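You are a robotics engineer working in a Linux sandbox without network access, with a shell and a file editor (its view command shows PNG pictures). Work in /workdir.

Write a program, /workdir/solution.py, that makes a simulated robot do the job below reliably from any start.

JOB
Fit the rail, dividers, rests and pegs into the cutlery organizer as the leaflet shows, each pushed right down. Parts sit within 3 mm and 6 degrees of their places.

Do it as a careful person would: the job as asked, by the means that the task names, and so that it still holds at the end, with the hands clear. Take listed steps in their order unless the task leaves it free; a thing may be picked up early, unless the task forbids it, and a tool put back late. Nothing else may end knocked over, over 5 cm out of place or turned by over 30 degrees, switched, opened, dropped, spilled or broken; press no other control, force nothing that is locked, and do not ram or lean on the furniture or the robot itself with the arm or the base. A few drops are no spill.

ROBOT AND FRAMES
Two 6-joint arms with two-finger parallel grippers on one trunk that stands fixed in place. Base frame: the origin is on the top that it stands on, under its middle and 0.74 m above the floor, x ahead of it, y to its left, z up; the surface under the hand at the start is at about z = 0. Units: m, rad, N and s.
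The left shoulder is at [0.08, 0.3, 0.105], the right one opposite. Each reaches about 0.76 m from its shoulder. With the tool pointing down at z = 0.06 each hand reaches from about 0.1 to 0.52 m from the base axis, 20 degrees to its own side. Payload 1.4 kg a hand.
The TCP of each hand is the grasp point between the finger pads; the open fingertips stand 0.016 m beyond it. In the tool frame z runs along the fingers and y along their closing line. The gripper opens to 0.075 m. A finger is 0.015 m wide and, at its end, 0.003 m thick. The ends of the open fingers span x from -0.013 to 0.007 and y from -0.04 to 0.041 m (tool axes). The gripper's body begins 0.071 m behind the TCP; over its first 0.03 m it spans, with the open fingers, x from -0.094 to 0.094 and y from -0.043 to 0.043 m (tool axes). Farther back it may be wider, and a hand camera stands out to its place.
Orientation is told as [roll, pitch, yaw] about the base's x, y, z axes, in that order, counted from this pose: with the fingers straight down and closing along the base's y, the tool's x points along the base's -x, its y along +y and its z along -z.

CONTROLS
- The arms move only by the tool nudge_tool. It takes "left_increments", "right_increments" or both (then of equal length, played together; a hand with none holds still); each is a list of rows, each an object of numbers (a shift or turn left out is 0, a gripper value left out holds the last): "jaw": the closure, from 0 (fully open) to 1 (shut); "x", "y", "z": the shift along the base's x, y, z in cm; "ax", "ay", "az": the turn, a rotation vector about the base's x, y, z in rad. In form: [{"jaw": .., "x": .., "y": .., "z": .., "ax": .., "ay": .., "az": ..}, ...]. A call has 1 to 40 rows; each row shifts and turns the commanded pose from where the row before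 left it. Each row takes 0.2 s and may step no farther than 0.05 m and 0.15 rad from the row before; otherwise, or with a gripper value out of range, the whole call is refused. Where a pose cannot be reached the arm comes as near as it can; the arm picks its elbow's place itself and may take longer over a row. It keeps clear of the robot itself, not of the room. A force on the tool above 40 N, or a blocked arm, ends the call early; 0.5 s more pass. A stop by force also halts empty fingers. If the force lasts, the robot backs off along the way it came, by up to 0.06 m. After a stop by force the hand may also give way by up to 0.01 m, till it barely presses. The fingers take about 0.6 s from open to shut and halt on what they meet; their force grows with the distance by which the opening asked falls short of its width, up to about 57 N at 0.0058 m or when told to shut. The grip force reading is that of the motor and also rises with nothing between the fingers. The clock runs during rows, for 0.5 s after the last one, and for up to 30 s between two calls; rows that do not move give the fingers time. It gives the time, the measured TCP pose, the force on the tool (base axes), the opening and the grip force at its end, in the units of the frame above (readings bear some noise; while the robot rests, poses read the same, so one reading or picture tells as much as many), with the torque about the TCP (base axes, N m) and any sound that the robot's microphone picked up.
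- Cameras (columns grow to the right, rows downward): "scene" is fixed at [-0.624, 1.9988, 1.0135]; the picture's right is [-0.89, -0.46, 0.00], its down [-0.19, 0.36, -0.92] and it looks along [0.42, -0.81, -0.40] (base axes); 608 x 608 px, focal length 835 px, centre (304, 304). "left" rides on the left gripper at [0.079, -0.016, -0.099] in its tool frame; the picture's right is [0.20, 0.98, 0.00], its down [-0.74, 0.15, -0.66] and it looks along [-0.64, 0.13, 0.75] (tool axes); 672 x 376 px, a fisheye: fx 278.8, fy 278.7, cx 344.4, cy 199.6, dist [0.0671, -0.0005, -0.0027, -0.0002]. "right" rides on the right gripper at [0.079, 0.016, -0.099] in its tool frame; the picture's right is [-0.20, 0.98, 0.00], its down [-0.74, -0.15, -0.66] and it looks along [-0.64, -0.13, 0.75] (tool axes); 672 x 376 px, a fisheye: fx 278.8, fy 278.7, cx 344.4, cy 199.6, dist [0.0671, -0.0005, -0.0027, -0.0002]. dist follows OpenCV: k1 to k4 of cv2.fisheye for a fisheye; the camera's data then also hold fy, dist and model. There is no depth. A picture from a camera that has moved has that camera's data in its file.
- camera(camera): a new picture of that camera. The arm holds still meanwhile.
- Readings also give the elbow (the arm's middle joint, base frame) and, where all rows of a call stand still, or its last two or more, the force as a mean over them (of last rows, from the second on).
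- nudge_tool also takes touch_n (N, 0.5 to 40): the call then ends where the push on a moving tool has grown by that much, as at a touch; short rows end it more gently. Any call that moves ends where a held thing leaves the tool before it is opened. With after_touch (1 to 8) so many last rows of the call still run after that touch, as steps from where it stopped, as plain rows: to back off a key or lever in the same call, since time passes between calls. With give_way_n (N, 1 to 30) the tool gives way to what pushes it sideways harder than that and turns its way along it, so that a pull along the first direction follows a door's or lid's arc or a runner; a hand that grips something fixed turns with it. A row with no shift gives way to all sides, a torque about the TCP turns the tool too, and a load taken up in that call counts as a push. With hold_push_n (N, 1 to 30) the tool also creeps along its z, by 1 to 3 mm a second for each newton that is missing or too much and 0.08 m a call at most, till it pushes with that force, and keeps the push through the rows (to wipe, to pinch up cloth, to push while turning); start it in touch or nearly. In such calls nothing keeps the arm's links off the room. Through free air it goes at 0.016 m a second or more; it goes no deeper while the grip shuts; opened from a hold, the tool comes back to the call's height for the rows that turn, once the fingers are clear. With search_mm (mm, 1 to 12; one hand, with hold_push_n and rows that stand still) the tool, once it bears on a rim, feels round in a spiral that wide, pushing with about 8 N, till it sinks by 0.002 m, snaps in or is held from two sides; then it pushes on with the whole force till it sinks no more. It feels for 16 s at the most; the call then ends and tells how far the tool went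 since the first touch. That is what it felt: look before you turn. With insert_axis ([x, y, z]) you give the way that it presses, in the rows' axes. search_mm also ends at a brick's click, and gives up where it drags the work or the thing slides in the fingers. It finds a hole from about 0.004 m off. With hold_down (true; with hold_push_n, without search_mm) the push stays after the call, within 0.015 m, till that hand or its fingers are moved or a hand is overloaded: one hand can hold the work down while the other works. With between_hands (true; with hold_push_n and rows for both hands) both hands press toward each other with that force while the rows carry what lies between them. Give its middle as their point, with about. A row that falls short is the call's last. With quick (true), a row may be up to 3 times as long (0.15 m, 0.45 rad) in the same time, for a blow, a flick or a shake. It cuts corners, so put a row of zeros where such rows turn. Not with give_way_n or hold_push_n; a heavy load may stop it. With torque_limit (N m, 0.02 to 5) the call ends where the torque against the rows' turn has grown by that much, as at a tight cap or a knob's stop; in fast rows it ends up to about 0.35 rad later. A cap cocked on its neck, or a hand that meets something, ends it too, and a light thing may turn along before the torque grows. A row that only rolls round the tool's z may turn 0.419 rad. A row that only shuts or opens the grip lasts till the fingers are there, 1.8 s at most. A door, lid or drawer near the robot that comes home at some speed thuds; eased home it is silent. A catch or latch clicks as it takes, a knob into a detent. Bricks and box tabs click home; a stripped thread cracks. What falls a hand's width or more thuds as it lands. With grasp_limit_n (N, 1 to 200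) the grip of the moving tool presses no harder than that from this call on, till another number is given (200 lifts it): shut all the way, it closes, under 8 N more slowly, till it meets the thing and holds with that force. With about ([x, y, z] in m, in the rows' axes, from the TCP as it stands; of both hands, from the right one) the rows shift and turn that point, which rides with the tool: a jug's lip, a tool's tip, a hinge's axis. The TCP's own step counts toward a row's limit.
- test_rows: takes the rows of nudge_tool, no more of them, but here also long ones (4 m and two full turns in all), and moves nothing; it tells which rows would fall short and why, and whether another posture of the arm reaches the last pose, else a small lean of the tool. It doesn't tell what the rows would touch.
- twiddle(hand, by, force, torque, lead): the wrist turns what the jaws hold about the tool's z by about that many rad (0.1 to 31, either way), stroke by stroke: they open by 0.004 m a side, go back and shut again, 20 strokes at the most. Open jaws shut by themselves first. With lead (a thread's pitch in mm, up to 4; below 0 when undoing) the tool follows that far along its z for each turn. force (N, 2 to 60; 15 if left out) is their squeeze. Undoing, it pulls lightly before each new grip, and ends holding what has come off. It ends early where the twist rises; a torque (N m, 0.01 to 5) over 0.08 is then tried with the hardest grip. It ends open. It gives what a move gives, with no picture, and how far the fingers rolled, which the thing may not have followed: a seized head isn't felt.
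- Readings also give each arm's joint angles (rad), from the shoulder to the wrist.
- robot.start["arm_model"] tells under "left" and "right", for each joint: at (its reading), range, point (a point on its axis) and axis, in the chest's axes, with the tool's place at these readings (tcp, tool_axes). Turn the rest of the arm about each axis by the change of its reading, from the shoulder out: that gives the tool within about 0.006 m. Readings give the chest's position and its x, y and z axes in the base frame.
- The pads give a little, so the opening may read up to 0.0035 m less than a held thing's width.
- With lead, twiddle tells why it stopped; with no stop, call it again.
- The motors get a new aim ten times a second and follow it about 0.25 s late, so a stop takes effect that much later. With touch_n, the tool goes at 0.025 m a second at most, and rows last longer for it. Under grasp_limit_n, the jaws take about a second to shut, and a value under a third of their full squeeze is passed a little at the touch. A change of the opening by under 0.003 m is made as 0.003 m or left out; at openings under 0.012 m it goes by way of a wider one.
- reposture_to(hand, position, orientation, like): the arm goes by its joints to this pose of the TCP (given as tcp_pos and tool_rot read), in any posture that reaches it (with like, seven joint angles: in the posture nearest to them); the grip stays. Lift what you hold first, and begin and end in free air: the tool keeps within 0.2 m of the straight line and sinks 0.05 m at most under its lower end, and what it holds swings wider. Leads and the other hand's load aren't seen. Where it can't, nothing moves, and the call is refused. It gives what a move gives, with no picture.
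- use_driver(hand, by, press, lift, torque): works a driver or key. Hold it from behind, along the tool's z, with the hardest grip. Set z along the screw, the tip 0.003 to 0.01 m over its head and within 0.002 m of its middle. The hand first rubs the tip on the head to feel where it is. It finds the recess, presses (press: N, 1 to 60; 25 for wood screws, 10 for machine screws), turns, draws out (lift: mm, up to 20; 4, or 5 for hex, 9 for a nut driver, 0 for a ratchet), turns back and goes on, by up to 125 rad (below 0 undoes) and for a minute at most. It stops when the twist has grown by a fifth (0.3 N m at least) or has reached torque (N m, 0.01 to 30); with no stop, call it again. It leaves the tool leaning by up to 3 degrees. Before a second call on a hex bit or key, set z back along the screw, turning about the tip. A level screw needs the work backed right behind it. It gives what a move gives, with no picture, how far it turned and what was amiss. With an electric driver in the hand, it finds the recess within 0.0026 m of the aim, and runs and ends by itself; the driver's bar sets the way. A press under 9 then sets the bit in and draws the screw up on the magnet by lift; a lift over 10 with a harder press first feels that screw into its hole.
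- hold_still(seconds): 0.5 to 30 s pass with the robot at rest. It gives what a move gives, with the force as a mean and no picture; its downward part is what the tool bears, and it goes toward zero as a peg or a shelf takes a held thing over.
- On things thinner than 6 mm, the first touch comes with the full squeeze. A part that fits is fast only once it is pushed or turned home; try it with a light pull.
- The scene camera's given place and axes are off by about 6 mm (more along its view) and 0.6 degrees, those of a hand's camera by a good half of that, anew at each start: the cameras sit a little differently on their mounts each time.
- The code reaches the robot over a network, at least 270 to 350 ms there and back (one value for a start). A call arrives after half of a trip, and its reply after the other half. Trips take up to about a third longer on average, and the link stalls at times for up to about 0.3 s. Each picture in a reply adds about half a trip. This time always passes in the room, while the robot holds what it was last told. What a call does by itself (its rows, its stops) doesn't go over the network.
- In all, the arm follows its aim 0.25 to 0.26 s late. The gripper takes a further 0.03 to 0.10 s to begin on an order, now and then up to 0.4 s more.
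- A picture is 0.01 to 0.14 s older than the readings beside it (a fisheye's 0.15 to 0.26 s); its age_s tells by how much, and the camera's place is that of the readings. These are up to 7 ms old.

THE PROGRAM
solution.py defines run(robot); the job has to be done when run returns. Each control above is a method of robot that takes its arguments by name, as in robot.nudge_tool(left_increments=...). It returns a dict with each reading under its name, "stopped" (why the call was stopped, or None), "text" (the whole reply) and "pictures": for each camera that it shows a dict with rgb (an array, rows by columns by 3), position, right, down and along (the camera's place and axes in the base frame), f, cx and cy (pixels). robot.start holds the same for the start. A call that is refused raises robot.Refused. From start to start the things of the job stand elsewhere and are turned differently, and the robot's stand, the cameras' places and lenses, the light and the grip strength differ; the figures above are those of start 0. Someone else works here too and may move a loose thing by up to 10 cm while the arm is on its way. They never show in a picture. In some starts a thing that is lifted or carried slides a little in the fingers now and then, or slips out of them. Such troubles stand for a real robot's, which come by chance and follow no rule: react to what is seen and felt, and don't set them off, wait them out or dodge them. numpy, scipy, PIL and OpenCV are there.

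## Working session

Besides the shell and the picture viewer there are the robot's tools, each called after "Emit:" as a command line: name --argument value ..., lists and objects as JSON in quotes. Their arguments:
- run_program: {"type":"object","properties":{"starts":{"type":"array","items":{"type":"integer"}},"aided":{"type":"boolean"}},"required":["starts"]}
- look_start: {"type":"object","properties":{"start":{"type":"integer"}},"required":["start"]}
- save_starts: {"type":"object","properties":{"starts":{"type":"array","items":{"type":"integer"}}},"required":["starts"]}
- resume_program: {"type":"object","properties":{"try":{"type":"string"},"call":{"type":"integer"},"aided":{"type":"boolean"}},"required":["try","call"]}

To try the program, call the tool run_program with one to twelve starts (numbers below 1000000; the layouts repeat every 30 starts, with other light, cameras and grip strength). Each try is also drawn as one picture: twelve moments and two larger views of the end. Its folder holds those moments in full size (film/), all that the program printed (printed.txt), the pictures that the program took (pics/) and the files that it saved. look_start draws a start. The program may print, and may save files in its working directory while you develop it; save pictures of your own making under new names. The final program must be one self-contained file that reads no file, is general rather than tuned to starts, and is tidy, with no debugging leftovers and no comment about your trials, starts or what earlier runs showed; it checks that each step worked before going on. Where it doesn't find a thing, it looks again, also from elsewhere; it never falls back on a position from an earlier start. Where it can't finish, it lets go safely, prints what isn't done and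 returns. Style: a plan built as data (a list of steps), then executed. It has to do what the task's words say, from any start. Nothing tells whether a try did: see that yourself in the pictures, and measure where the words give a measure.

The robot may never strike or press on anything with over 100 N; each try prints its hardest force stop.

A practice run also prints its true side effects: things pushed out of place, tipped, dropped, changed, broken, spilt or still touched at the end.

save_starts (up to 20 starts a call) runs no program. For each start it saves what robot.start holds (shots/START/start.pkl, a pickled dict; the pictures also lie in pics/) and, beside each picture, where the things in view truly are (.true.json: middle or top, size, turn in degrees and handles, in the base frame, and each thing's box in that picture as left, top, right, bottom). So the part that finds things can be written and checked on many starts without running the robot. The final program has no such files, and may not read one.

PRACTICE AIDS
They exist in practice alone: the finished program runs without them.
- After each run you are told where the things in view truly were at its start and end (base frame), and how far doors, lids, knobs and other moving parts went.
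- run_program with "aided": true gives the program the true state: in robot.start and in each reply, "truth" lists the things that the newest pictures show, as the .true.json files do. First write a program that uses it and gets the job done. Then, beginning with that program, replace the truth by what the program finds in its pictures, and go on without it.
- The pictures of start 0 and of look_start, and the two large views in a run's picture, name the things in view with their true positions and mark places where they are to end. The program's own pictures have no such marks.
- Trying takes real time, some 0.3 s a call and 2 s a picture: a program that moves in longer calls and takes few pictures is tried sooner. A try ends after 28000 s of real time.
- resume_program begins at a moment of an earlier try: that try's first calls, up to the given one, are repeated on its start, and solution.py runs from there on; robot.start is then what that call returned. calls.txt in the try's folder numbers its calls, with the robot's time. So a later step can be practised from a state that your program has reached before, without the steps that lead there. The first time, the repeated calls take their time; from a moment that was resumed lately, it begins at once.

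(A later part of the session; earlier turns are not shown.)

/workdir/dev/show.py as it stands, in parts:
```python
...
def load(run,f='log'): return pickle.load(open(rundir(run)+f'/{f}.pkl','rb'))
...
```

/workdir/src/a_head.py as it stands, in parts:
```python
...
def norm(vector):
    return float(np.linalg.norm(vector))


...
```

```bash
cd /workdir; grep -v "   fit \|footprint" runs/012_start9/printed.txt | cut -c1-150 | sed -n '8,215p'
```

```text
[25 t91 p11] find_part rest [179.7 -21.1   0. ]
[25 t91 p11] examine [ 195.8 -173.2   20. ]
[27 t97 p12] fit =========== cross rail
[27 t97 p12] plan 
[27 t97 p12] pick rail left cost 6.7 at [357.6 688.4   6. ] tool [-27.   0.  35.] tilt 0.35
[36 t116 p15] pick done, slid [ 0.   0.6 -0.   0.5  0.1  1.2] w5.4
[36 t116 p15] put 
[36 t116 p15] destination 0 organizer [343.4 287.5  15.2]
[37 t126 p15] insert organizer [343.4 287.5  15.2]
[38 t126 p16] watch [ 5.1  3.3 75.6  5.  -2.5 76. ] F[-3.6 -0.6 -2.4] w5.4
[40 t128 p17] watch [ 0.3  1.5 48.7  0.3  0.8 47.2] F[0.5 0.  0.6] w5.4
[42 t130 p18] watch [-1.   0.  47.5 -1.   1.5 47.7] F[-0.9 -0.6 -1.4] w5.4
[44 t133 p19] watch [-0.  -0.2 47.3 -0.   0.  46.7] F[ 0.3  1.  -0.6] w5.4
[46 t139 p20] watch [-0.5 -0.3 37.  -0.5  0.3 35.9] F[0.1 0.6 0.3] w5.4
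[46 t139 p20] thread gate 44 shake 1.0 read [-0.5 -0.3 37.  -0.5  0.3 35.9] F[0.1 0.6 0.3] ok
[56 t153 p20] sink read [-2.1 -1.  -1.2 -2.2  1.4 -3.2] F[ 3.1 -0.7 11.2]
[57 t153 p21] watch [-0.9 -0.8 -0.5 -1.   0.4 -3. ] F[ 3.1 -0.7 11.2] w5.4
[61 t159 p22] fit =========== long divider 1
[61 t159 p22] plan 
[61 t159 p22] pick long divider left cost 6.2 at [305.5 564.3   6. ] tool [-29.1   0.   35. ] tilt 0.20
[69 t174 p25] pick done, slid [ 0.2 -0.3  0.2 -0.2  0.1 -0.2] w5.1
[69 t174 p25] put 
[69 t174 p25] destination 0 organizer [290.  415.1  15.1]
[70 t177 p25] insert organizer [290.  415.1  15.1]
[71 t177 p26] watch [ 0.7 -2.8 73.1  0.7 -4.  74.5] F[1.6 1.4 0.6] w5.1
[73 t180 p27] watch [ 0.  -1.3 48.9  0.  -0.4 48.6] F[-0.2  0.2  0.9] w5.1
[75 t182 p28] watch [-0.1 -1.4 48.6 -0.1 -0.5 48.3] F[-0.6 -0.5  0.5] w5.1
[77 t184 p29] watch [-0.4 -0.  47.1 -0.4  0.3 46.6] F[2.1 0.9 0.3] w5.1
[79 t191 p30] watch [ 0.6  0.6 36.8  0.6 -0.5 36.8] F[1.3 0.7 1.2] w5.1
[79 t191 p30] thread gate 44 shake 1.0 read [ 0.6  0.6 36.8  0.6 -0.5 36.8] F[1.3 0.7 1.2] ok
[81 t194 p30] sink read [-0.5  1.1 27.6 -0.5  0.5 26.9] F[-0.3 -1.2  0.8]
[83 t200 p31] watch [ 1.   0.2 15.6  1.   0.3 15. ] F[ 0.2 -0.6  0.9] w5.1
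[83 t200 p31] thread gate 22 shake 1.0 read [ 1.   0.2 15.6  1.   0.3 15. ] F[ 0.2 -0.6  0.9] ok
[87 t206 p31] sink read [ 0.7 -1.1 -1.7  0.7 -1.6 -2.7] F[ 0.5  0.7 12.5]
[88 t206 p32] watch [ 1.8  0.5 -3.3  1.8  0.6 -0.6] F[ 0.5  0.7 12.5] w5.1
[92 t213 p33] fit =========== long divider 2
[92 t213 p33] plan 
[92 t213 p33] pick long divider left cost 6.2 at [305.7 603.9   6. ] tool [-29.1   0.   35. ] tilt 0.20
[99 t224 p36] pick done, slid [-0.1 -0.6  0.1  0.5  0.1  0.2] w5.1
[99 t224 p36] put 
[99 t224 p36] destination 0 organizer [284.5 355.6  15.2]
[100 t228 p36] insert organizer [284.5 355.6  15.2]
[101 t228 p37] watch [-1.3 -1.7 75.5 -1.8 -4.3 60.3] F[1.5 0.4 0.9] w5.1
[103 t231 p38] watch [-2.6 -0.9 49.1 -2.6  0.4 47.2] F[1.9 1.2 0.8] w5.1
[105 t234 p39] watch [-1.  -0.7 47.8 -1.  -0.8 47.7] F[-0.3 -0.5  0.5] w5.1
[107 t236 p40] watch [ 0.1 -0.7 47.5  0.1 -0.7 47.4] F[-2.  -0.3 -1.8] w5.1
[109 t242 p41] watch [ 1.7  0.3 37.8  1.7  0.7 40.5] F[-1.2  0.2  4.3] w5.1
[109 t242 p41] thread gate 44 shake 1.0 read [ 1.7  0.3 37.8  1.7  0.7 40.5] F[-1.2  0.2  4.3] ok
[112 t247 p41] sink read [-0.7 -0.7 25.5 -0.7 -0.7 25.6] F[-3.   1.7  4.8]
[114 t253 p42] watch [ 7.   0.4 -1.   4.   0.6 38. ] F[-2.4 -0.3 12.2] w5.1
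[114 t253 p42] thread gate 22 shake 1.0 read [ 7.   0.4 -1.   4.   0.6 38. ] F[-2.4 -0.3 12.2] JAM
[116 t256 p43] watch [18.4  1.6 23.7 14.5  1.7 67.4] F[-0.3  0.  -1.9] w5.1
[118 t259 p44] watch [ 7.7  1.1 26.3  7.6 -0.1 31.6] F[ 0.9  0.  -0.5] w5.1
[120 t261 p45] watch [ 8.5  1.1 23.7  8.4  0.2 29.6] F[3.1 0.  0.3] w5.1
[122 t264 p46] watch [ 8.8  1.1 22.7  8.7  0.2 30.9] F[ 4.8 -0.1  1. ] w5.1
[124 t266 p47] watch [ 9.2  1.3 22.6  9.1 -0.1 30.7] F[4.6 1.5 0.8] w5.1
[126 t268 p48] watch [ 9.5  1.2 22.2  9.3  1.2 30.8] F[ 5.2 -0.8  0.1] w5.1
[129 t278 p49] watch [ 9.7  1.3 14.4  9.7 -0.2 18.4] F[ 5.6 -0.1  2.2] w5.1
[129 t278 p49] thread gate 22 shake 1.5 read [ 9.7  1.3 14.4  9.7 -0.2 18.4] F[ 5.6 -0.1  2.2] ok
[133 t284 p49] sink read [ 7.1  0.3 -7.   7.1 -1.1 -6.5] F[ 8.3 -0.6 25. ]
[134 t284 p50] watch [ 9.3  1.3 -5.3  9.3  0.7 -4.1] F[ 8.3 -0.6 25. ] w5.1
[138 t289 p51] fit =========== long divider 3
[138 t289 p51] plan 
[138 t289 p51] pick long divider left cost 6.3 at [305.5 644.8   6. ] tool [-14.6   0.   35. ] tilt 0.20
[146 t302 p54] pick done, slid [ 0.3 -2.1  0.1 -0.1  0.3 -1.3] w5.4
[146 t302 p54] put 
[146 t302 p54] destination 0 organizer [276.1 300.5  15.2]
[147 t307 p54] insert organizer [276.1 300.5  15.2]
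[148 t307 p55] watch [-1.5 -0.1 74.2 -1.6 -1.  65.5] F[2.  0.4 0.4] w5.4
[150 t310 p56] watch [-0.5 -1.  49.5 -0.5 -1.6 50.1] F[ 0.1 -0.5  0.6] w5.4
[152 t312 p57] watch [ 1.3 -0.8 47.2  1.3 -1.2 48.2] F[0.  0.  0.7] w5.4
[154 t314 p58] watch [ 0.1 -0.5 47.6  0.1  0.6 46. ] F[-2.1 -0.5 -2.3] w5.4
[156 t321 p59] watch [-0.6  0.9 36.8 -0.6  1.  37. ] F[ 0.3 -0.1  0.6] w5.4
[156 t321 p59] thread gate 44 shake 1.0 read [-0.6  0.9 36.8 -0.6  1.  37. ] F[ 0.3 -0.1  0.6] ok
[158 t324 p59] sink read [ 0.7  0.9 23.5  0.7  1.  23.4] F[-0.1  0.2  0.3]
[160 t330 p60] watch [-0.7  1.  14.1 -0.7  1.2 13.9] F[0.2 0.2 0. ] w5.4
[160 t330 p60] thread gate 22 shake 1.0 read [-0.7  1.  14.1 -0.7  1.2 13.9] F[0.2 0.2 0. ] ok
[164 t336 p60] sink read [-1.   0.5 -6.7 -1.   0.6 -6.8] F[-0.4 -1.1 24.2]
[165 t336 p61] TROUBLE in insert the organizer isn't where it was
[165 t336 p61] TROUBLE in put the organizer isn't where it was
[165 t336 p61] back_off 
[168 t342 p61] find organizer
[168 t342 p61] find_fixture organizer [276.  294.2]
[172 t357 p62] put 
[172 t357 p62] destination 0 organizer [276.6 292.1  15.2]
[175 t374 p62] insert organizer [276.6 292.1  15.2]
[176 t374 p63] watch [  2.2  -8.1  72.8   2.1 -12.6  72.5] F[-0.5  0.2 -1.3] w5.4
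[178 t376 p64] watch [-0.5  0.7 71.7 -0.5  1.8 71.1] F[ 1.8 -0.4  0.7] w5.4
[180 t378 p65] watch [-1.1  1.1 48.2 -1.1  2.2 48.2] F[0.6 0.3 1.3] w5.4
[182 t381 p66] watch [-0.1 -0.2 47.3 -0.1 -0.1 47.2] F[-1.5  0.5  0.7] w5.4
[184 t387 p67] watch [ 5.2 -0.6 34.8  5.1 -2.4 43. ] F[-0.3  0.3  7.5] w5.4
[184 t387 p67] thread gate 44 shake 1.0 read [ 5.2 -0.6 34.8  5.1 -2.4 43. ] F[-0.3  0.3  7.5] JAM
[186 t389 p68] watch [ 2.2 -0.6 46.   2.1 -2.6 51.2] F[-0.7  0.2 -1.4] w5.4
[188 t392 p69] watch [ 0.9 -1.1 47.5  0.9 -2.5 48.8] F[-0.9 -0.1 -2.3] w5.4
[190 t394 p70] watch [-0.3 -0.6 47.7 -0.3 -0.7 47.8] F[-2.3 -0.4 -1.4] w5.4
[192 t401 p71] watch [ 0.2  1.7 37.7  0.2  1.1 36.7] F[ 0.6 -0.3 -0.1] w5.4
[192 t401 p71] thread gate 44 shake 1.5 read [ 0.2  1.7 37.7  0.2  1.1 36.7] F[ 0.6 -0.3 -0.1] ok
[194 t404 p71] sink read [-0.3  1.6 23.8 -0.3  1.3 22.3] F[ 0.7 -0.2  0.9]
[196 t412 p72] watch [ 0.2  0.5 14.9  0.2  1.2 14.2] F[0.2 0.3 0.9] w5.4
[196 t412 p72] thread gate 22 shake 1.5 read [ 0.2  0.5 14.9  0.2  1.2 14.2] F[0.2 0.3 0.9] ok
[200 t418 p72] sink read [-1.5  0.4 -7.4 -1.5  0.4 -7.8] F[ 0.4  0.9 24.2]
[201 t418 p73] TROUBLE in insert the organizer isn't where it was
[201 t418 p73] TROUBLE in put the organizer isn't where it was
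[201 t418 p73] back_off 
[204 t423 p73] find organizer
[204 t423 p73] find_fixture organizer [275.9 290.9]
[206 t430 p74] put 
[206 t430 p74] destination 1 rack [306.8 640.2   6. ]
[207 t438 p74] insert rack [306.8 640.2   6. ]
[208 t438 p75] watch [ 2.7 -3.7 63.5  2.7 -3.3 58.9] F[ 1.1 -0.3  0.6] w5.4
[210 t441 p76] watch [-0.4  3.7 16.1 -0.5  3.5 21.1] F[ 0.5 -0.5  0.4] w5.4
[212 t443 p77] watch [ 0.7  0.9 17.   0.7 -0.1 19.6] F[-2.5 -3.5 -0.4] w5.4
[214 t445 p78] watch [ 0.3 -0.4 17.3  0.3 -0.2 18.2] F[-2.9 -2.8 -0.6] w5.4
[216 t452 p79] watch [ 0.6 -0.6  7.8  0.6 -0.8  4.7] F[-0.5  1.4  0.2] w5.4
[216 t452 p79] thread gate 14 shake 1.0 read [ 0.6 -0.6  7.8  0.6 -0.8  4.7] F[-0.5  1.4  0.2] ok
[219 t457 p79] sink read [ 1.1 -0.5 -4.7  1.1 -0.5 -6.2] F[ 1.6  1.5 13.7]
[220 t457 p80] watch [ 0.8 -0.5 -4.2  0.8 -0.5 -5.7] F[ 1.6  1.5 13.7] w5.4
[224 t463 p81] plan 
[224 t463 p81] pick long divider left cost 7.7 at [305.6 639.9   6. ] tool [-43.7   0.   35. ] tilt 0.05
[232 t474 p84] pick done, slid [ 0.6  0.7  0.1 -2.4  0.2  0.6] w5.4
[232 t474 p84] put 
[232 t474 p84] destination 0 organizer [277.8 297.2  15.2]
[233 t479 p84] insert organizer [277.8 297.2  15.2]
[234 t479 p85] watch [ 6.4 -0.  69.9  6.4 -0.7 70.4] F[ 2.8 -0.7  1. ] w5.4
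[236 t482 p86] watch [-0.8  0.1 49.  -0.8 -0.5 47.6] F[ 1.2 -0.5  0.9] w5.4
[238 t484 p87] watch [ 0.7  0.3 46.2  0.7 -0.4 46.4] F[-1.1  0.1 -1.2] w5.4
[240 t491 p88] watch [-0.5 -0.2 36.4 -0.5  1.4 35.6] F[1.7 0.3 0.7] w5.4
[240 t491 p88] thread gate 44 shake 1.0 read [-0.5 -0.2 36.4 -0.5  1.4 35.6] F[1.7 0.3 0.7] ok
[242 t494 p88] sink read [ 0.1 -0.  21.8  0.1  1.5 21.9] F[0.1 0.6 0.8]
[244 t500 p89] watch [ 0.5  0.6 12.2  0.5  0.6 10.7] F[0.8 0.6 0.1] w5.4
[244 t500 p89] thread gate 22 shake 1.0 read [ 0.5  0.6 12.2  0.5  0.6 10.7] F[0.8 0.6 0.1] ok
[247 t505 p89] sink read [ 0.2  0.9 -6.7  0.2  0.4 -8.9] F[ 1.8  0.  23.6]
[248 t505 p90] watch [ 1.6  1.2 -5.8  1.6  1.1 -6.4] F[ 1.8  0.  23.6] w5.4
[252 t512 p91] fit =========== short divider 1
[252 t512 p91] plan 
[252 t512 p91] pick short divider left cost 6.9 at [386.8  14.1   5.9] tool [ 0.  0. 35.] tilt 0.20
[260 t526 p94] pick done, slid [-0.  -1.5  0.1 -2.8 -0.  -1.8] w5.4
[260 t526 p94] put 
[260 t526 p94] destination 0 organizer [357.9 226.4  15.1]
[261 t530 p94] insert organizer [357.9 226.4  15.1]
[262 t530 p95] watch [ 1.2  1.5 71.   1.2  1.6 71.3] F[ 2.2 -1.   0.5] w5.4
[264 t532 p96] watch [ 2.6  0.  48.6  2.6 -0.3 48.9] F[-0.3  0.5  1.6] w5.4
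[266 t534 p97] watch [-0.9  0.4 45.2 -0.9 -0.  45.1] F[ 2.7 -1.3  0.3] w5.4
[268 t537 p98] watch [ 1.6  0.1 46.9  1.6 -0.1 47.3] F[-3.   1.  -0.9] w5.4
[270 t539 p99] watch [ 0.6  0.1 48.6  0.6 -0.3 48.4] F[-2.   0.9 -1.2] w5.4
[272 t546 p100] watch [-0.8 -1.6 41.2 -0.8 -1.6 41.9] F[ 1.2 -0.2 17.4] w5.4
[272 t546 p100] thread gate 44 shake 1.0 read [-0.8 -1.6 41.2 -0.8 -1.6 41.9] F[ 1.2 -0.2 17.4] JAM
[274 t548 p101] watch [-1.  -0.8 41.9 -1.  -0.9 41.9] F[ 0.1  0.4 -1.5] w5.4
[276 t550 p102] watch [ 1.  -0.9 47.8  1.  -0.8 48. ] F[-2.   0.4 -0.9] w5.4
[278 t552 p103] watch [ 1.3 -0.  47.7  1.3  0.  47.9] F[-1.8  0.   0.1] w5.4
[280 t555 p104] watch [ 0.4  0.1 46.9  0.4  0.1 46.8] F[ 2.1 -0.3  0.9] w5.4
[282 t562 p105] watch [-1.9  0.9 38.  -2.   0.3 35.4] F[0.7 0.5 1.1] w5.4
[282 t562 p105] thread gate 44 shake 1.5 read [-1.9  0.9 38.  -2.   0.3 35.4] F[0.7 0.5 1.1] ok
[283 t565 p105] sink read [-2.3  1.5 28.9 -2.4  1.  26.2] F[-1.2 -0.9  0.8]
[285 t572 p106] watch [ 1.6 -0.5 14.1  1.6 -0.6 14.3] F[0.5 0.2 1. ] w5.4
[285 t572 p106] thread gate 22 shake 1.5 read [ 1.6 -0.5 14.1  1.6 -0.6 14.3] F[0.5 0.2 1. ] ok
[288 t576 p106] sink read [ 0.6 -0.6 -3.9  0.6 -0.8 -3.4] F[-0.7  0.2 24.3]
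[289 t576 p107] watch [ 1.8 -0.6 -2.7  1.8 -0.6 -2. ] F[-0.7  0.2 24.3] w5.4
[293 t582 p108] fit =========== short divider 2
[293 t582 p108] plan 
[293 t582 p108] pick short divider left cost 7.3 at [387.6 -58.2   6.1] tool [ 0.  0. 35.] tilt 0.35
[301 t595 p111] pick done, slid [-0.2 -0.4 -0.3  0.2 -0.   0.1] w5.1
[301 t595 p111] put 
[301 t595 p111] destination 0 organizer [352.6 164.5  15. ]
[302 t599 p111] insert organizer [352.6 164.5  15. ]
[303 t599 p112] watch [ 1.5 -0.2 66.9  1.5  0.3 66.9] F[ 2.3 -1.9 -0.5] w5.1
[305 t601 p113] watch [-0.4  0.4 50.1 -0.4  0.4 51. ] F[0.1 0.  0.9] w5.1
[307 t603 p114] watch [ 0.3 -0.8 46.8  0.3 -1.4 47.6] F[ 0.4 -0.9  1.3] w5.1
[309 t606 p115] watch [ 1.3  0.1 46.1  1.3 -0.2 46. ] F[-3.3  1.3 -0.6] w5.1
[311 t608 p116] watch [ 0.3 -0.2 46.9  0.3 -0.4 46.7] F[ 2.  -1.  -0.6] w5.1
[313 t614 p117] watch [-1.   1.  37.  -1.   1.  36.5] F[ 1.6 -0.6  1.1] w5.1
[313 t614 p117] thread gate 44 shake 1.0 read [-1.   1.  37.  -1.   1.  36.5] F[ 1.6 -0.6  1.1] ok
[314 t617 p117] sink read [-0.8  1.5 26.9 -0.8  1.6 26.7] F[-0.4 -0.9  1. ]
[316 t623 p118] watch [ 0.5  0.3 13.6  0.5  0.1 13.5] F[ 0.3 -0.5  0.9] w5.1
[316 t623 p118] thread gate 22 shake 1.0 read [ 0.5  0.3 13.6  0.5  0.1 13.5] F[ 0.3 -0.5  0.9] ok
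[320 t629 p118] sink read [-0.4  1.5 -4.9 -0.4  1.3 -4.9] F[-8.2  1.4 30.1]
[321 t629 p119] TROUBLE in insert the organizer isn't where it was
[321 t629 p119] TROUBLE in put the organizer isn't where it was
[321 t629 p119] back_off 
[324 t634 p119] find organizer
[324 t634 p119] find_fixture organizer [276.3 289.9]
[328 t651 p120] put 
[328 t651 p120] destination 0 organizer [366.2 180.8  15.2]
[331 t667 p120] insert organizer [366.2 180.8  15.2]
[332 t667 p121] watch [ 1.7 -1.4 66.9  1.7 -1.9 67.2] F[-0.5  0.   1.6] w5.1
[334 t670 p122] watch [ 1.2 -0.1 47.5  1.1 -0.5 49.7] F[0.3 0.3 0.6] w5.1
[336 t672 p123] watch [ 1.5 -0.4 47.9  1.5 -0.3 48.3] F[-2.8  1.  -1.7] w5.1
[338 t674 p124] watch [ 1.1 -0.6 47.2  1.1 -0.4 47. ] F[ 1.7 -1.2  1.1] w5.1
[340 t677 p125] watch [-1.4  0.5 45.9 -1.4  0.5 45.3] F[ 3.7 -1.2  0.5] w5.1
[342 t679 p126] watch [-0.4  0.5 46.2 -0.4  0.6 45.9] F[ 0.5 -0.5 -0.6] w5.1
[344 t686 p127] watch [-0.1  1.  36.7 -0.1  1.1 36.8] F[0.3 0.1 0.7] w5.1
[344 t686 p127] thread gate 44 shake 1.0 read [-0.1  1.  36.7 -0.1  1.1 36.8] F[0.3 0.1 0.7] ok
[345 t688 p127] sink read [ 0.2  1.2 25.9  0.2  1.4 25.7] F[-0.5 -1.   1.3]
[347 t694 p128] watch [-0.4  0.1 12.5 -0.4 -0.2 12.3] F[-0.7 -0.3  2.5] w5.1
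[347 t694 p128] thread gate 22 shake 1.0 read [-0.4  0.1 12.5 -0.4 -0.2 12.3] F[-0.7 -0.3  2.5] ok
[350 t699 p128] sink read [-2.7  1.8 -4.9 -2.7  1.6 -5.2] F[-7.   2.2 31.4]
[351 t699 p129] TROUBLE in insert the organizer isn't where it was
[351 t699 p129] TROUBLE in put the organizer isn't where it was
[351 t699 p129] back_off 
[354 t704 p129] find organizer
[354 t704 p129] find_fixture organizer [282.1 302. ]
[357 t715 p130] put 
[357 t715 p130] destination 0 organizer [364.6 182.6  15.2]
[359 t727 p130] insert organizer [364.6 182.6  15.2]
[360 t727 p131] watch [-0.   2.9 67.2 -0.1  2.  66.6] F[-1.6  0.6 -1.3] w5.1
[362 t730 p132] watch [ 2.  -0.3 47.1  2.  -0.1 47.1] F[-0.6  0.  -0.2] w5.1
[364 t732 p133] watch [-0.4  0.2 45.2 -0.4  0.3 45. ] F[ 2.1 -0.7  0.5] w5.1
[366 t734 p134] watch [-0.2  0.2 46.2 -0.2  0.3 46.3] F[ 0.8 -0.4 -1.4] w5.1
```

```bash
cd /workdir; grep -v "   fit \|footprint\|watch\|plan $\|put $\|insert\|sink" runs/012_start9/printed.txt | cut -c1-170 | awk '/short divider 2/{f=1} f' | sed -n '22,95p'; grep "REJECT" runs/012_start9/printed.txt | cut -c1-150
```

```text
[375 t754 p137] back_off 
[378 t760 p137] find organizer
[378 t760 p137] find_fixture organizer [281.6 303.2]
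[381 t772 p138] destination 1 board [388.9 -57.8   6.2]
[392 t803 p143] TROUBLE in put the board isn't where it was
[392 t803 p143] back_off 
[393 t805 p143] find board
[393 t805 p143] find_fixture board [300.8 -22.5]
[396 t818 p144] destination 0 organizer [363.2 181.9  15.1]
[407 t843 p149] thread gate 44 shake 1.0 read [-0.5  1.3 35.9 -0.5  1.1 35.8] F[ 1.2 -0.1  1. ] ok
[410 t852 p150] thread gate 22 shake 1.0 read [-1.1  0.3 14.9 -1.1  0.4 14.3] F[-0.5  0.4  2.1] ok
[413 t856 p150] STOP/SOUND stopped in row 2 (left hand): the force on the tool passed its limit at 46 N (the readings are from after the stop); the commanded pose is now 
[413 t856 p150] TROUBLE in put the left arm was stopped: stopped in row 2 (left hand): the force on the tool passed its limit at 46 N (the readings are from after the sto
[413 t856 p150] back_off 
[416 t861 p150] destination 1 board [390.4 -58.5   6. ]
[430 t884 p157] thread gate 14 shake 1.0 read [-0.9  0.4  8.2 -0.9  0.5  7.9] F[ 0.  -0.7  0.7] ok
[437 t893 p159] pick short divider right cost 14.5 at [389.3 -58.1   6.1] tool [-14.5   0.   35. ] tilt 0.20
[446 t916 p162] pick done, slid [ 0.4 -0.2 -0.1 -0.6 -0.2 -0.6] w5.1
[446 t916 p162] destination 2 None [ 110.  -119.2    0. ]
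[458 t936 p166] pick short divider left cost 10.2 at [ 110.8 -117.6   -0. ] tool [-7.2  0.  35. ] tilt 0.10
[466 t957 p169] pick done, slid [-0.2 -0.8 -0.5  0.  -0.  -1.9] w5.4
[466 t957 p169] destination 0 organizer [366.8 180.4  15.1]
[478 t979 p175] thread gate 44 shake 1.0 read [ 0.3 -1.1 40.   0.2 -1.2 43.1] F[ 2.5 -1.4 11.2] JAM
[486 t993 p179] thread gate 44 shake 1.5 read [-2.2  1.  38.3 -2.2  1.  38.1] F[ 2.  -0.6  0.8] ok
[490 t1003 p180] thread gate 22 shake 1.5 read [ 0.3  0.4 14.7  0.3  0.1 14.6] F[-0.1 -0.8  0.5] ok
[498 t1014 p182] fit =========== rest 1
[498 t1014 p182] pick rest left cost 8.0 at [ 200.3 -171.7   10. ] tool [ 0.  0. 22.] tilt 0.40
[506 t1029 p185] pick done, slid [ 0.2 -0.4 -0.4 -3.3 -0.2 -4. ] w17.0
[506 t1029 p185] destination 1 None [ 200.3 -171.7   10. ]
[517 t1044 p189] pick rest left cost 8.0 at [ 200.5 -171.9   10. ] tool [ 0.  0. 22.] tilt 0.40
[525 t1056 p192] pick done, slid [-0.1  0.6 -0.1 -1.7 -0.3 -1.9] w17.0
[525 t1056 p192] destination 0 organizer [297.4 452.6  15.1]
[532 t1076 p195] thread gate 10 shake 1.0 read [-0.4 -0.8  1.4 -0.4 -0.6  1.2] F[0.  0.1 0.7] ok
[535 t1079 p196] TROUBLE in put the organizer isn't where it was
[535 t1079 p196] back_off 
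[538 t1084 p196] find organizer
[538 t1084 p196] find_fixture organizer [282.4 300.5]
[541 t1096 p197] destination 0 organizer [297.2 451.8  15.3]
[549 t1121 p200] thread gate 10 shake 1.0 read [-0.2 -1.5  7.7 -0.2 -1.5  7.6] F[-2.2 -3.8 19.1] JAM
[554 t1132 p202] thread gate 10 shake 1.5 read [-0.   1.2  2.6 -0.   0.9  2.3] F[-0.6  0.8  1.3] ok
[558 t1136 p203] TROUBLE in put the organizer isn't where it was
[558 t1136 p203] back_off 
[561 t1142 p203] find organizer
[561 t1142 p203] find_fixture organizer [282.6 300.9]
[564 t1153 p204] destination 1 None [ 200.5 -171.9   10. ]
[576 t1182 p208] pick rest left cost 8.0 at [ 201.4 -172.2   10. ] tool [ 0.  0. 22.] tilt 0.40
[584 t1194 p211] pick done, slid [-0.3  0.5 -0.1 -2.1 -0.4 -3.6] w17.0
[584 t1194 p211] destination 1 None [ 201.4 -172.2   10. ]
[595 t1209 p215] pick rest left cost 8.0 at [ 201.6 -173.4   10. ] tool [ 0.  0. 22.] tilt 0.40
[602 t1219 p218] pick done, slid [ 0.2  0.1  0.2 -0.2 -0.1 -1.3] w17.3
[602 t1219 p218] destination 0 organizer [294.5 455.2  15.2]
[611 t1242 p222] thread gate 10 shake 1.0 read [-0.3 -2.3  7.8 -0.3 -2.2  7.8] F[ 0.5 -0.8 16.5] JAM
[616 t1254 p224] thread gate 10 shake 1.5 read [-0.2 -0.2  3.5 -0.2 -0.2  3.5] F[0.3 0.2 0.1] ok
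[620 t1258 p225] TROUBLE in put the organizer isn't where it was
[620 t1258 p225] back_off 
[623 t1263 p225] find organizer
[623 t1263 p225] find_fixture organizer [281.9 301.5]
[625 t1268 p226] destination 0 organizer [297.1 452.8  15.1]
[634 t1290 p230] thread gate 10 shake 1.0 read [ 2.  -1.6  6.8  2.  -1.6  7.1] F[-0.6 -1.4 16.2] JAM
[641 t1304 p233] thread gate 10 shake 1.5 read [-0.  -2.4  7.3 -0.  -2.8  7.4] F[-1.8 -1.8 20.1] JAM
[648 t1318 p236] thread gate 10 shake 2.0 read [-1.5  0.4  3.1 -1.5  0.3  2.9] F[-0.7  1.3  0.9] ok
[652 t1322 p237] TROUBLE in put the organizer isn't where it was
[652 t1322 p237] back_off 
[655 t1328 p237] find organizer
[655 t1328 p237] find_fixture organizer [282.4 299.5]
[659 t1343 p238] destination 1 None [ 201.6 -173.4   10. ]
[674 t1379 p243] pick rest left cost 8.0 at [ 201.6 -175.2    9.9] tool [ 0.  0. 22.] tilt 0.40
[682 t1390 p246] pick done, slid [ 0.5 -1.2 -0.2 -3.7 -0.  -3.1] w17.0
[682 t1390 p246] destination 1 None [ 201.6 -175.2    9.9]
[695 t1407 p251] pick rest left cost 8.0 at [ 200.9 -176.2    9.8] tool [ 0.  0. 22.] tilt 0.40
[702 t1417 p254] pick done, slid [-0.4  0.5 -0.3 -0.7 -0.5 -1.5] w17.3
[702 t1417 p254] destination 0 organizer [297.  453.6  15.1]
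[709 t1438 p257] thread gate 10 shake 1.0 read [-0.9 -0.4  3.6 -0.9 -0.5  3.4] F[ 0.5 -0.9  1.6] ok
[713 t1442 p258] TROUBLE in put the organizer isn't where it was
[165 t336 p61]    fit organizer 0.82 n900 c48 [ 0.6 -1.4 -2.8 -0.6 -0.1 -0.1]  REJECT
[201 t418 p73]    fit organizer 0.77 n900 c45 [ 0.5 -2.5 -3.  -0.6  0.  -0.2] WIDE REJECT
[321 t629 p119]    fit organizer 0.39 n900 c12 [ 6.  -5.2 -1.3 -0.1 -0.3 -0.5] WIDE REJECT
[351 t699 p129]    fit organizer 0.24 n900 c5 [-6.6 -8.7 -0.3  0.  -0.  -0.2] WIDE REJECT
[375 t754 p137]    fit organizer 0.24 n900 c5 [-6.4 -8.9 -0.1  0.   0.  -0.2] WIDE REJECT
[392 t803 p143]    fit board 0.42 n895 c19 [-0.6  0.2 -1.3  0.   0.1  0. ]  REJECT
[529 t1067 p194]    fit rest 0.59 n20 c1 [-0.   0.   0.1 -0.   0.  -0. ]  REJECT
[535 t1079 p196]    fit organizer 0.26 n900 c7 [ 5.   2.2 -1.   0.2 -0.  -1. ] WIDE REJECT
[546 t1112 p199]    fit rest 0.79 n21 c0 [ 0.   0.  -0.   0.  -0.1  0. ]  REJECT
[548 t1114 p200]    fit rest 0.69 n21 c1 [-0.   0.   0.1 -0.   0.  -0. ]  REJECT
[551 t1122 p201]    fit rest 0.82 n17 c1 [-0.   0.   0.2 -0.  -0.  -0. ]  REJECT
[553 t1125 p202]    fit rest 0.61 n18 c0 [-0.  -0.   0.  -0.   0.1 -0. ]  REJECT
[558 t1136 p203]    fit organizer 0.23 n900 c9 [ 5.5  5.  -1.4  0.1  0.  -0.9] WIDE REJECT
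[608 t1233 p221]    fit rest 0.79 n19 c4 [ 0.7  0.   1.1  0.  -3.5  0. ] WIDE REJECT
[620 t1258 p225]    fit organizer 0.25 n900 c6 [  5.5 -10.3   0.2  -0.   -0.   -0.6] WIDE REJECT
[629 t1279 p228]    fit rest 0.66 n23 c0 [-0.   0.   0.1  0.  -0.   0. ]  REJECT
[631 t1281 p229]    fit rest 0.56 n24 c0 [-0.  0.  0.  0. -0.  0.]  REJECT
[633 t1283 p230]    fit rest 0.47 n23 c1 [-0.   0.   0.1  0.  -0.   0. ]  REJECT
[636 t1291 p231]    fit rest 0.80 n16 c0 [ 0.3  0.   0.3  0.  -0.9  0. ] WIDE REJECT
[640 t1296 p233]    fit rest 0.50 n24 c1 [-0.   0.   0.1 -0.  -0.  -0. ]  REJECT
[643 t1305 p234]    fit rest 0.65 n22 c6 [-1.2 -0.   1.5 -0.   4.8  0. ] WIDE REJECT
[647 t1310 p236]    fit rest 0.58 n23 c1 [-0.   0.   0.1 -0.  -0.  -0. ]  REJECT
[652 t1322 p237]    fit organizer 0.24 n900 c5 [  4.5 -10.2   0.2  -0.    0.   -0.5] WIDE REJECT
[691 t1402 p250]    fit board 0.55 n899 c13 [-0.5  0.6 -1.9 -0.1  0.1 -0. ]  REJECT
[713 t1442 p258]    fit organizer 0.18 n900 c1 [ 0.3 -0.1 -0.1  0.1 -0.   0.1]  REJECT
[726 t1482 p261]    fit rest 0.67 n21 c10 [ 2.4 -0.   0.2 -0.  -6.3 -0. ] WIDE REJECT
[732 t1488 p264]    fit rest 0.70 n23 c1 [-0.   0.   0.1  0.  -0.   0. ]  REJECT
[740 t1504 p267]    fit rest 0.61 n22 c2 [ 5.5 -0.  -3.2 -0.1 -8.4 -0. ] WIDE REJECT
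[744 t1509 p269]    fit rest 0.57 n18 c3 [ 0.5  0.   0.6 -0.  -0.1 -0. ]  REJECT
[748 t1514 p271]    fit rest 0.66 n18 c0 [ 0.1 -0.  -0.  -0.  -0.1 -0. ]  REJECT
[752 t1525 p272]    fit rest 0.72 n16 c0 [-0.2  0.  -0.2  0.   0.1  0. ]  REJECT
[754 t1527 p273]    fit rest 0.63 n18 c0 [ 0.2 -0.   0.1  0.  -0.1  0. ]  REJECT
[769 t1560 p277]    fit board 0.45 n899 c4 [-0.8 -0.  -0.6 -0.1 -0.   0.1]  REJECT
[790 t1589 p285]    fit board 0.47 n900 c8 [-1.2  0.1 -1.  -0.1  0.   0.2]  REJECT
[808 t1620 p292]    fit rest 0.69 n24 c0 [-0.  -0.   0.1  0.  -0.   0. ]  REJECT
[811 t1628 p293]    fit rest 0.69 n20 c0 [-0.  0.  0.  0.  0.  0.]  REJECT
[813 t1630 p294]    fit rest 0.76 n23 c1 [ 0.   0.   0.  -0.   0.1 -0. ]  REJECT
[816 t1639 p295]    fit rest 0.64 n17 c0 [-0.   0.   0.1  0.   0.   0. ]  REJECT
[821 t1652 p297]    fit rest 0.53 n17 c0 [ 0.1  0.   0.3 -0.  -0.8  0. ] WIDE REJECT
[827 t1658 p300]    fit rest 0.59 n23 c0 [ 0.  0. -0. -0.  0. -0.]  REJECT
[833 t1673 p301]    fit organizer 0.20 n900 c2 [ 0.3 -0.4 -0.3 -0.  -0.1  0. ]  REJECT
[842 t1692 p304]    fit rest 0.70 n24 c0 [ 0.  0. -0.  0.  0.  0.]  REJECT
[844 t1695 p305]    fit rest 0.55 n23 c0 [-0.  0.  0.  0. -0.  0.]  REJECT
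[846 t1697 p306]    fit rest 0.66 n23 c0 [ 0.2  0.   0.1 -0.  -0.4 -0. ] WIDE REJECT
[848 t1699 p307]    fit rest 0.55 n23 c1 [-0.   0.   0.1  0.  -0.   0. ]  REJECT
[851 t1707 p308]    fit rest 0.73 n17 c1 [-0.3 -0.  -1.   0.   6.4 -0. ] WIDE REJECT
[860 t1723 p312]    fit rest 0.70 n21 c4 [ 2.1 -0.  -0.9 -0.  -3.9  0. ] WIDE REJECT
[862 t1725 p313]    fit rest 0.75 n20 c7 [ 1.4 -0.  -2.5 -0.   2.4 -0. ] WIDE REJECT
[866 t1733 p315]    fit rest 0.99 n17 c13 [ 1.4 -0.  -4.4 -0.  -4.2  0. ] WIDE REJECT
[872 t1747 p316]    fit board 0.60 n900 c1 [ 0.   0.1 -0.2 -0.  -0.2 -0.1]  REJECT
```

```bash
cd /workdir; grep "p3[5-9]\]\|p4[0-4]\]\|p50\]" runs/012_start9/printed.txt | grep "   fit" | cut -c1-150; cd dev; COLS=2 python3 show.py 012_9 1 37 40 41 42 44 50
```

```text
[97 t221 p35]    fit rack 0.59 n900 c0 [ 0.1  0.1  0.4 -0.  -0.  -0. ]  
[97 t221 p35]    fit long divider 0.73 n80 c2 [ 0.1 -0.2 -0.8 -0.  -0.1 -0.1]  
[99 t224 p36]    fit long divider 0.79 n92 c2 [ 0.3  0.3  0.5  0.1 -0.5  0. ] WIDE 
[101 t228 p37]    fit organizer 0.86 n899 c4 [-2.4  1.2  0.2  0.   0.2  0.3]  
[101 t228 p37]    fit long divider 0.83 n142 c7 [-2.7 -0.  -3.9 -0.2  3.6  0.1] WIDE 
[103 t231 p38]    fit organizer 0.82 n900 c1 [-0.3  0.5  0.1  0.1  0.   0. ]  
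[103 t231 p38]    fit long divider 0.79 n142 c1 [-0.5 -0.   0.  -0.1 -0.   0. ]  
[105 t234 p39]    fit organizer 0.82 n900 c6 [ 0.   0.  -0.2  0.  -0.1  0.1]  
[105 t234 p39]    fit long divider 0.79 n83 c1 [ 0.3  0.1 -0.3 -0.1 -0.  -0. ]  
[107 t236 p40]    fit organizer 0.81 n900 c2 [ 0.7  0.3  0.3 -0.   0.  -0.2] WIDE 
[107 t236 p40]    fit long divider 0.81 n83 c1 [ 0.1  0.1 -0.1 -0.   0.  -0. ]  
[109 t242 p41]    fit organizer 0.80 n899 c3 [-0.4 -0.2 -0.4 -0.   0.   0.1]  
[109 t242 p41]    fit long divider 0.79 n83 c2 [ 0.5  0.1 -0.1 -0.  -0.6 -0. ] WIDE 
[114 t253 p42]    fit organizer 0.81 n900 c2 [ 0.3 -0.4 -0.4 -0.1 -0.1 -0.1]  
[114 t253 p42]    fit long divider 0.70 n145 c2 [ 4.9 -0.1  3.9 -0.  -9.2 -0.1] WIDE 
[116 t256 p43]    fit organizer 0.82 n900 c4 [-0.7  0.4  0.6  0.1  0.1  0.1]  
[116 t256 p43]    fit long divider 0.66 n143 c2 [ 6.2  0.1  1.4 -0.  -0.3 -0. ]  
[118 t259 p44]    fit organizer 0.82 n900 c3 [-0.3 -1.1 -0.1 -0.1  0.   0. ]  
[118 t259 p44]    fit long divider 0.76 n119 c2 [ 1.3  0.   0.1 -0.   0.  -0. ]  
[134 t284 p50]    fit organizer 0.47 n900 c22 [ 1.3 -2.4 -2.5 -0.2  0.2 -0.2] WIDE 
[134 t284 p50]    fit long divider 0.85 n87 c5 [ 0.1  0.2 -0.1 -0.   0.  -0. ]  
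320
```

View /workdir/pics/a.png

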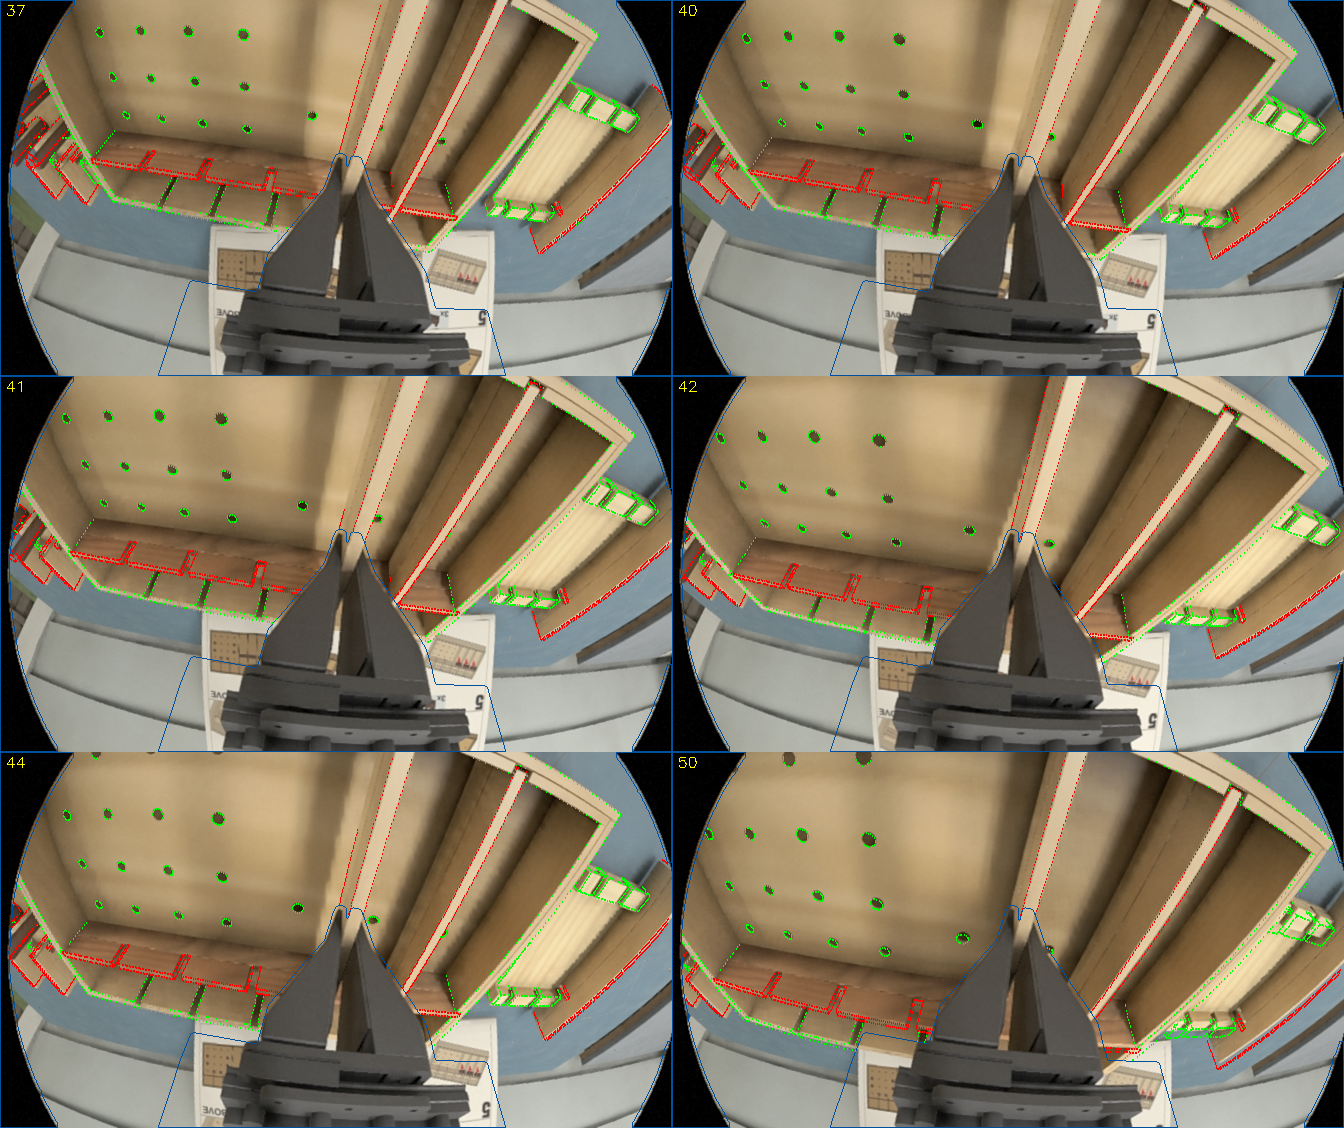

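```bash
cd /workdir; grep "p18[3-5]\]\|p19[0-6]\]" runs/012_start9/printed.txt | cut -c1-150; cd dev; CROP="(150,0,600,300)" COLS=3 python3 show.py 012_9 1.1 183 184 185 193 195 196 315 318 319
```

```text
[500 t1020 p183]    fit organizer 0.75 n203 c1 [ 0.6  0.4 -0.8  0.1 -0.1  0. ]  
[500 t1020 p183]    fit board 0.65 n900 c4 [-0.1 -0.5  0.3 -0.2 -0.1 -0.1]  
[500 t1020 p183]    fit rest 0.81 n326 c2 [ 1.3  0.  -0.3 -0.   0.1 -0.1]  
[504 t1026 p184]    fit rest 0.83 n114 c1 [-0.1  0.4  1.1  0.4  0.3  0.1]  
[506 t1029 p185]    fit rest 0.78 n114 c1 [ 0.  -0.   0.  -0.  -0.   0.2]  
[506 t1029 p185] pick done, slid [ 0.2 -0.4 -0.4 -3.3 -0.2 -4. ] w17.0
[506 t1029 p185] put 
[506 t1029 p185] destination 1 None [ 200.3 -171.7   10. ]
[507 t1032 p185] insert None [ 200.3 -171.7   10. ]
[519 t1046 p190]    fit board 0.66 n900 c1 [ 0.5 -0.4 -0.1 -0.1 -0.  -0.1]  
[519 t1046 p190]    fit rest 0.80 n326 c3 [ 0.1 -0.1 -0.4 -0.   0.2 -0.1]  
[523 t1053 p191]    fit rest 0.80 n126 c1 [-0.5  0.3  1.  -0.  -0.7  0.3] WIDE 
[525 t1056 p192]    fit rest 0.83 n126 c1 [-0.1  0.1 -0.1 -0.  -0.  -0.2]  
[525 t1056 p192] pick done, slid [-0.1  0.6 -0.1 -1.7 -0.3 -1.9] w17.0
[525 t1056 p192] put 
[525 t1056 p192] destination 0 organizer [297.4 452.6  15.1]
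[526 t1064 p192] insert organizer [297.4 452.6  15.1]
[527 t1064 p193]    fit organizer 0.77 n900 c2 [ 0.2  1.  -0.7  0.2  0.2 -0.1]  
[527 t1064 p193]    fit rest 0.69 n112 c1 [-0.1 -0.  -0.1  0.   0.  -0.1]  
[527 t1064 p193] watch [-0.2 -2.1 78.1 -0.2 -2.3 79. ] F[0.3 1.  0.7] w17.0
[529 t1067 p194]    fit organizer 0.80 n900 c1 [-0.1  0.4  0.2  0.1  0.1  0.1]  
[529 t1067 p194]    fit rest 0.59 n20 c1 [-0.   0.   0.1 -0.   0.  -0. ]  REJECT
[529 t1067 p194] watch [ 1.4  0.9 12.3  1.4  0.8 12.8] F[-0.7  0.4  0.3] w17.0
[531 t1070 p195]    fit organizer 0.81 n900 c11 [-0.6 -0.1  0.2  0.  -0.   0.1]  
[531 t1070 p195]    fit rest 0.72 n27 c2 [-0.   0.   0.2 -0.   0.  -0. ]  
[531 t1070 p195] watch [ 0.3  0.1 12.5  0.3  0.2 12.7] F[2.1 0.5 2. ] w17.0
[532 t1076 p195] thread gate 10 shake 1.0 read [-0.4 -0.8  1.4 -0.4 -0.6  1.2] F[0.  0.1 0.7] ok
[534 t1079 p195] sink read [ 0.6 -3.8 -6.8  0.6 -3.9 -7. ] F[-3.5 -4.7 31.9]
[535 t1079 p196]    fit organizer 0.26 n900 c7 [ 5.   2.2 -1.   0.2 -0.  -1. ] WIDE REJECT
[535 t1079 p196] TROUBLE in insert the organizer isn't where it was
[535 t1079 p196] TROUBLE in put the organizer isn't where it was
[535 t1079 p196] back_off 
[538 t1084 p196] find organizer
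[538 t1084 p196] find_fixture organizer [282.4 300.5]
320
```

View /workdir/pics/a.png

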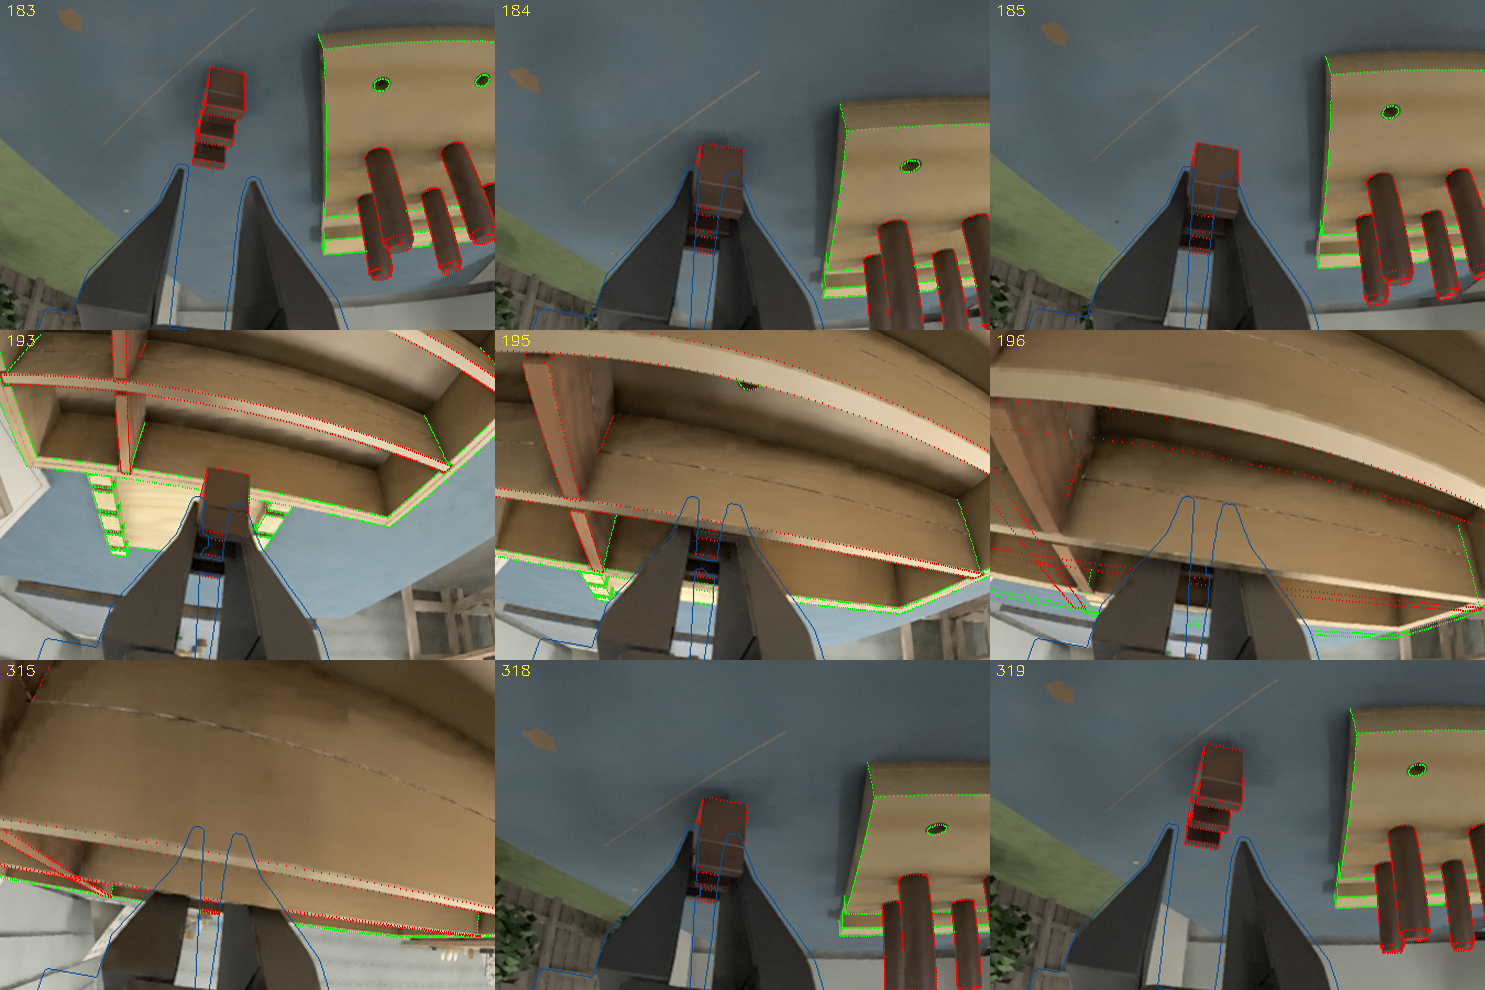

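```bash
cd /workdir/dev; cat > fr1.py <<'E'
from show import *
import matplotlib
matplotlib.use('Agg'); import matplotlib.pyplot as plt
M=load('012_9','moves')
fig,ax=plt.subplots(2,3,figsize=(15,8)); ax=ax.ravel()
R=[]
for m in M:
    if m['hand']!='left' or len(m['path'])==0 or norm(m['force'])>5.5 or len(m['path'])>14: continue
    R.append(np.r_[m['joints']-m['before'],m['aim']-m['joints']])
R=np.degrees(R)
for k in range(6):
    ax[k].plot(np.arcsinh(R[:,k]/0.1),R[:,6+k],'.',ms=3); ax[k].set_title('j%d: lag vs asinh(move/0.1deg)'%k); ax[k].grid()
plt.tight_layout(); plt.savefig('/workdir/pics/a.png',dpi=80)
E
python3 fr1.py
```

```text
Traceback (most recent call last):
  File "/workdir/dev/fr1.py", line 2, in <module>
    import matplotlib
ModuleNotFoundError: No module named 'matplotlib'
```

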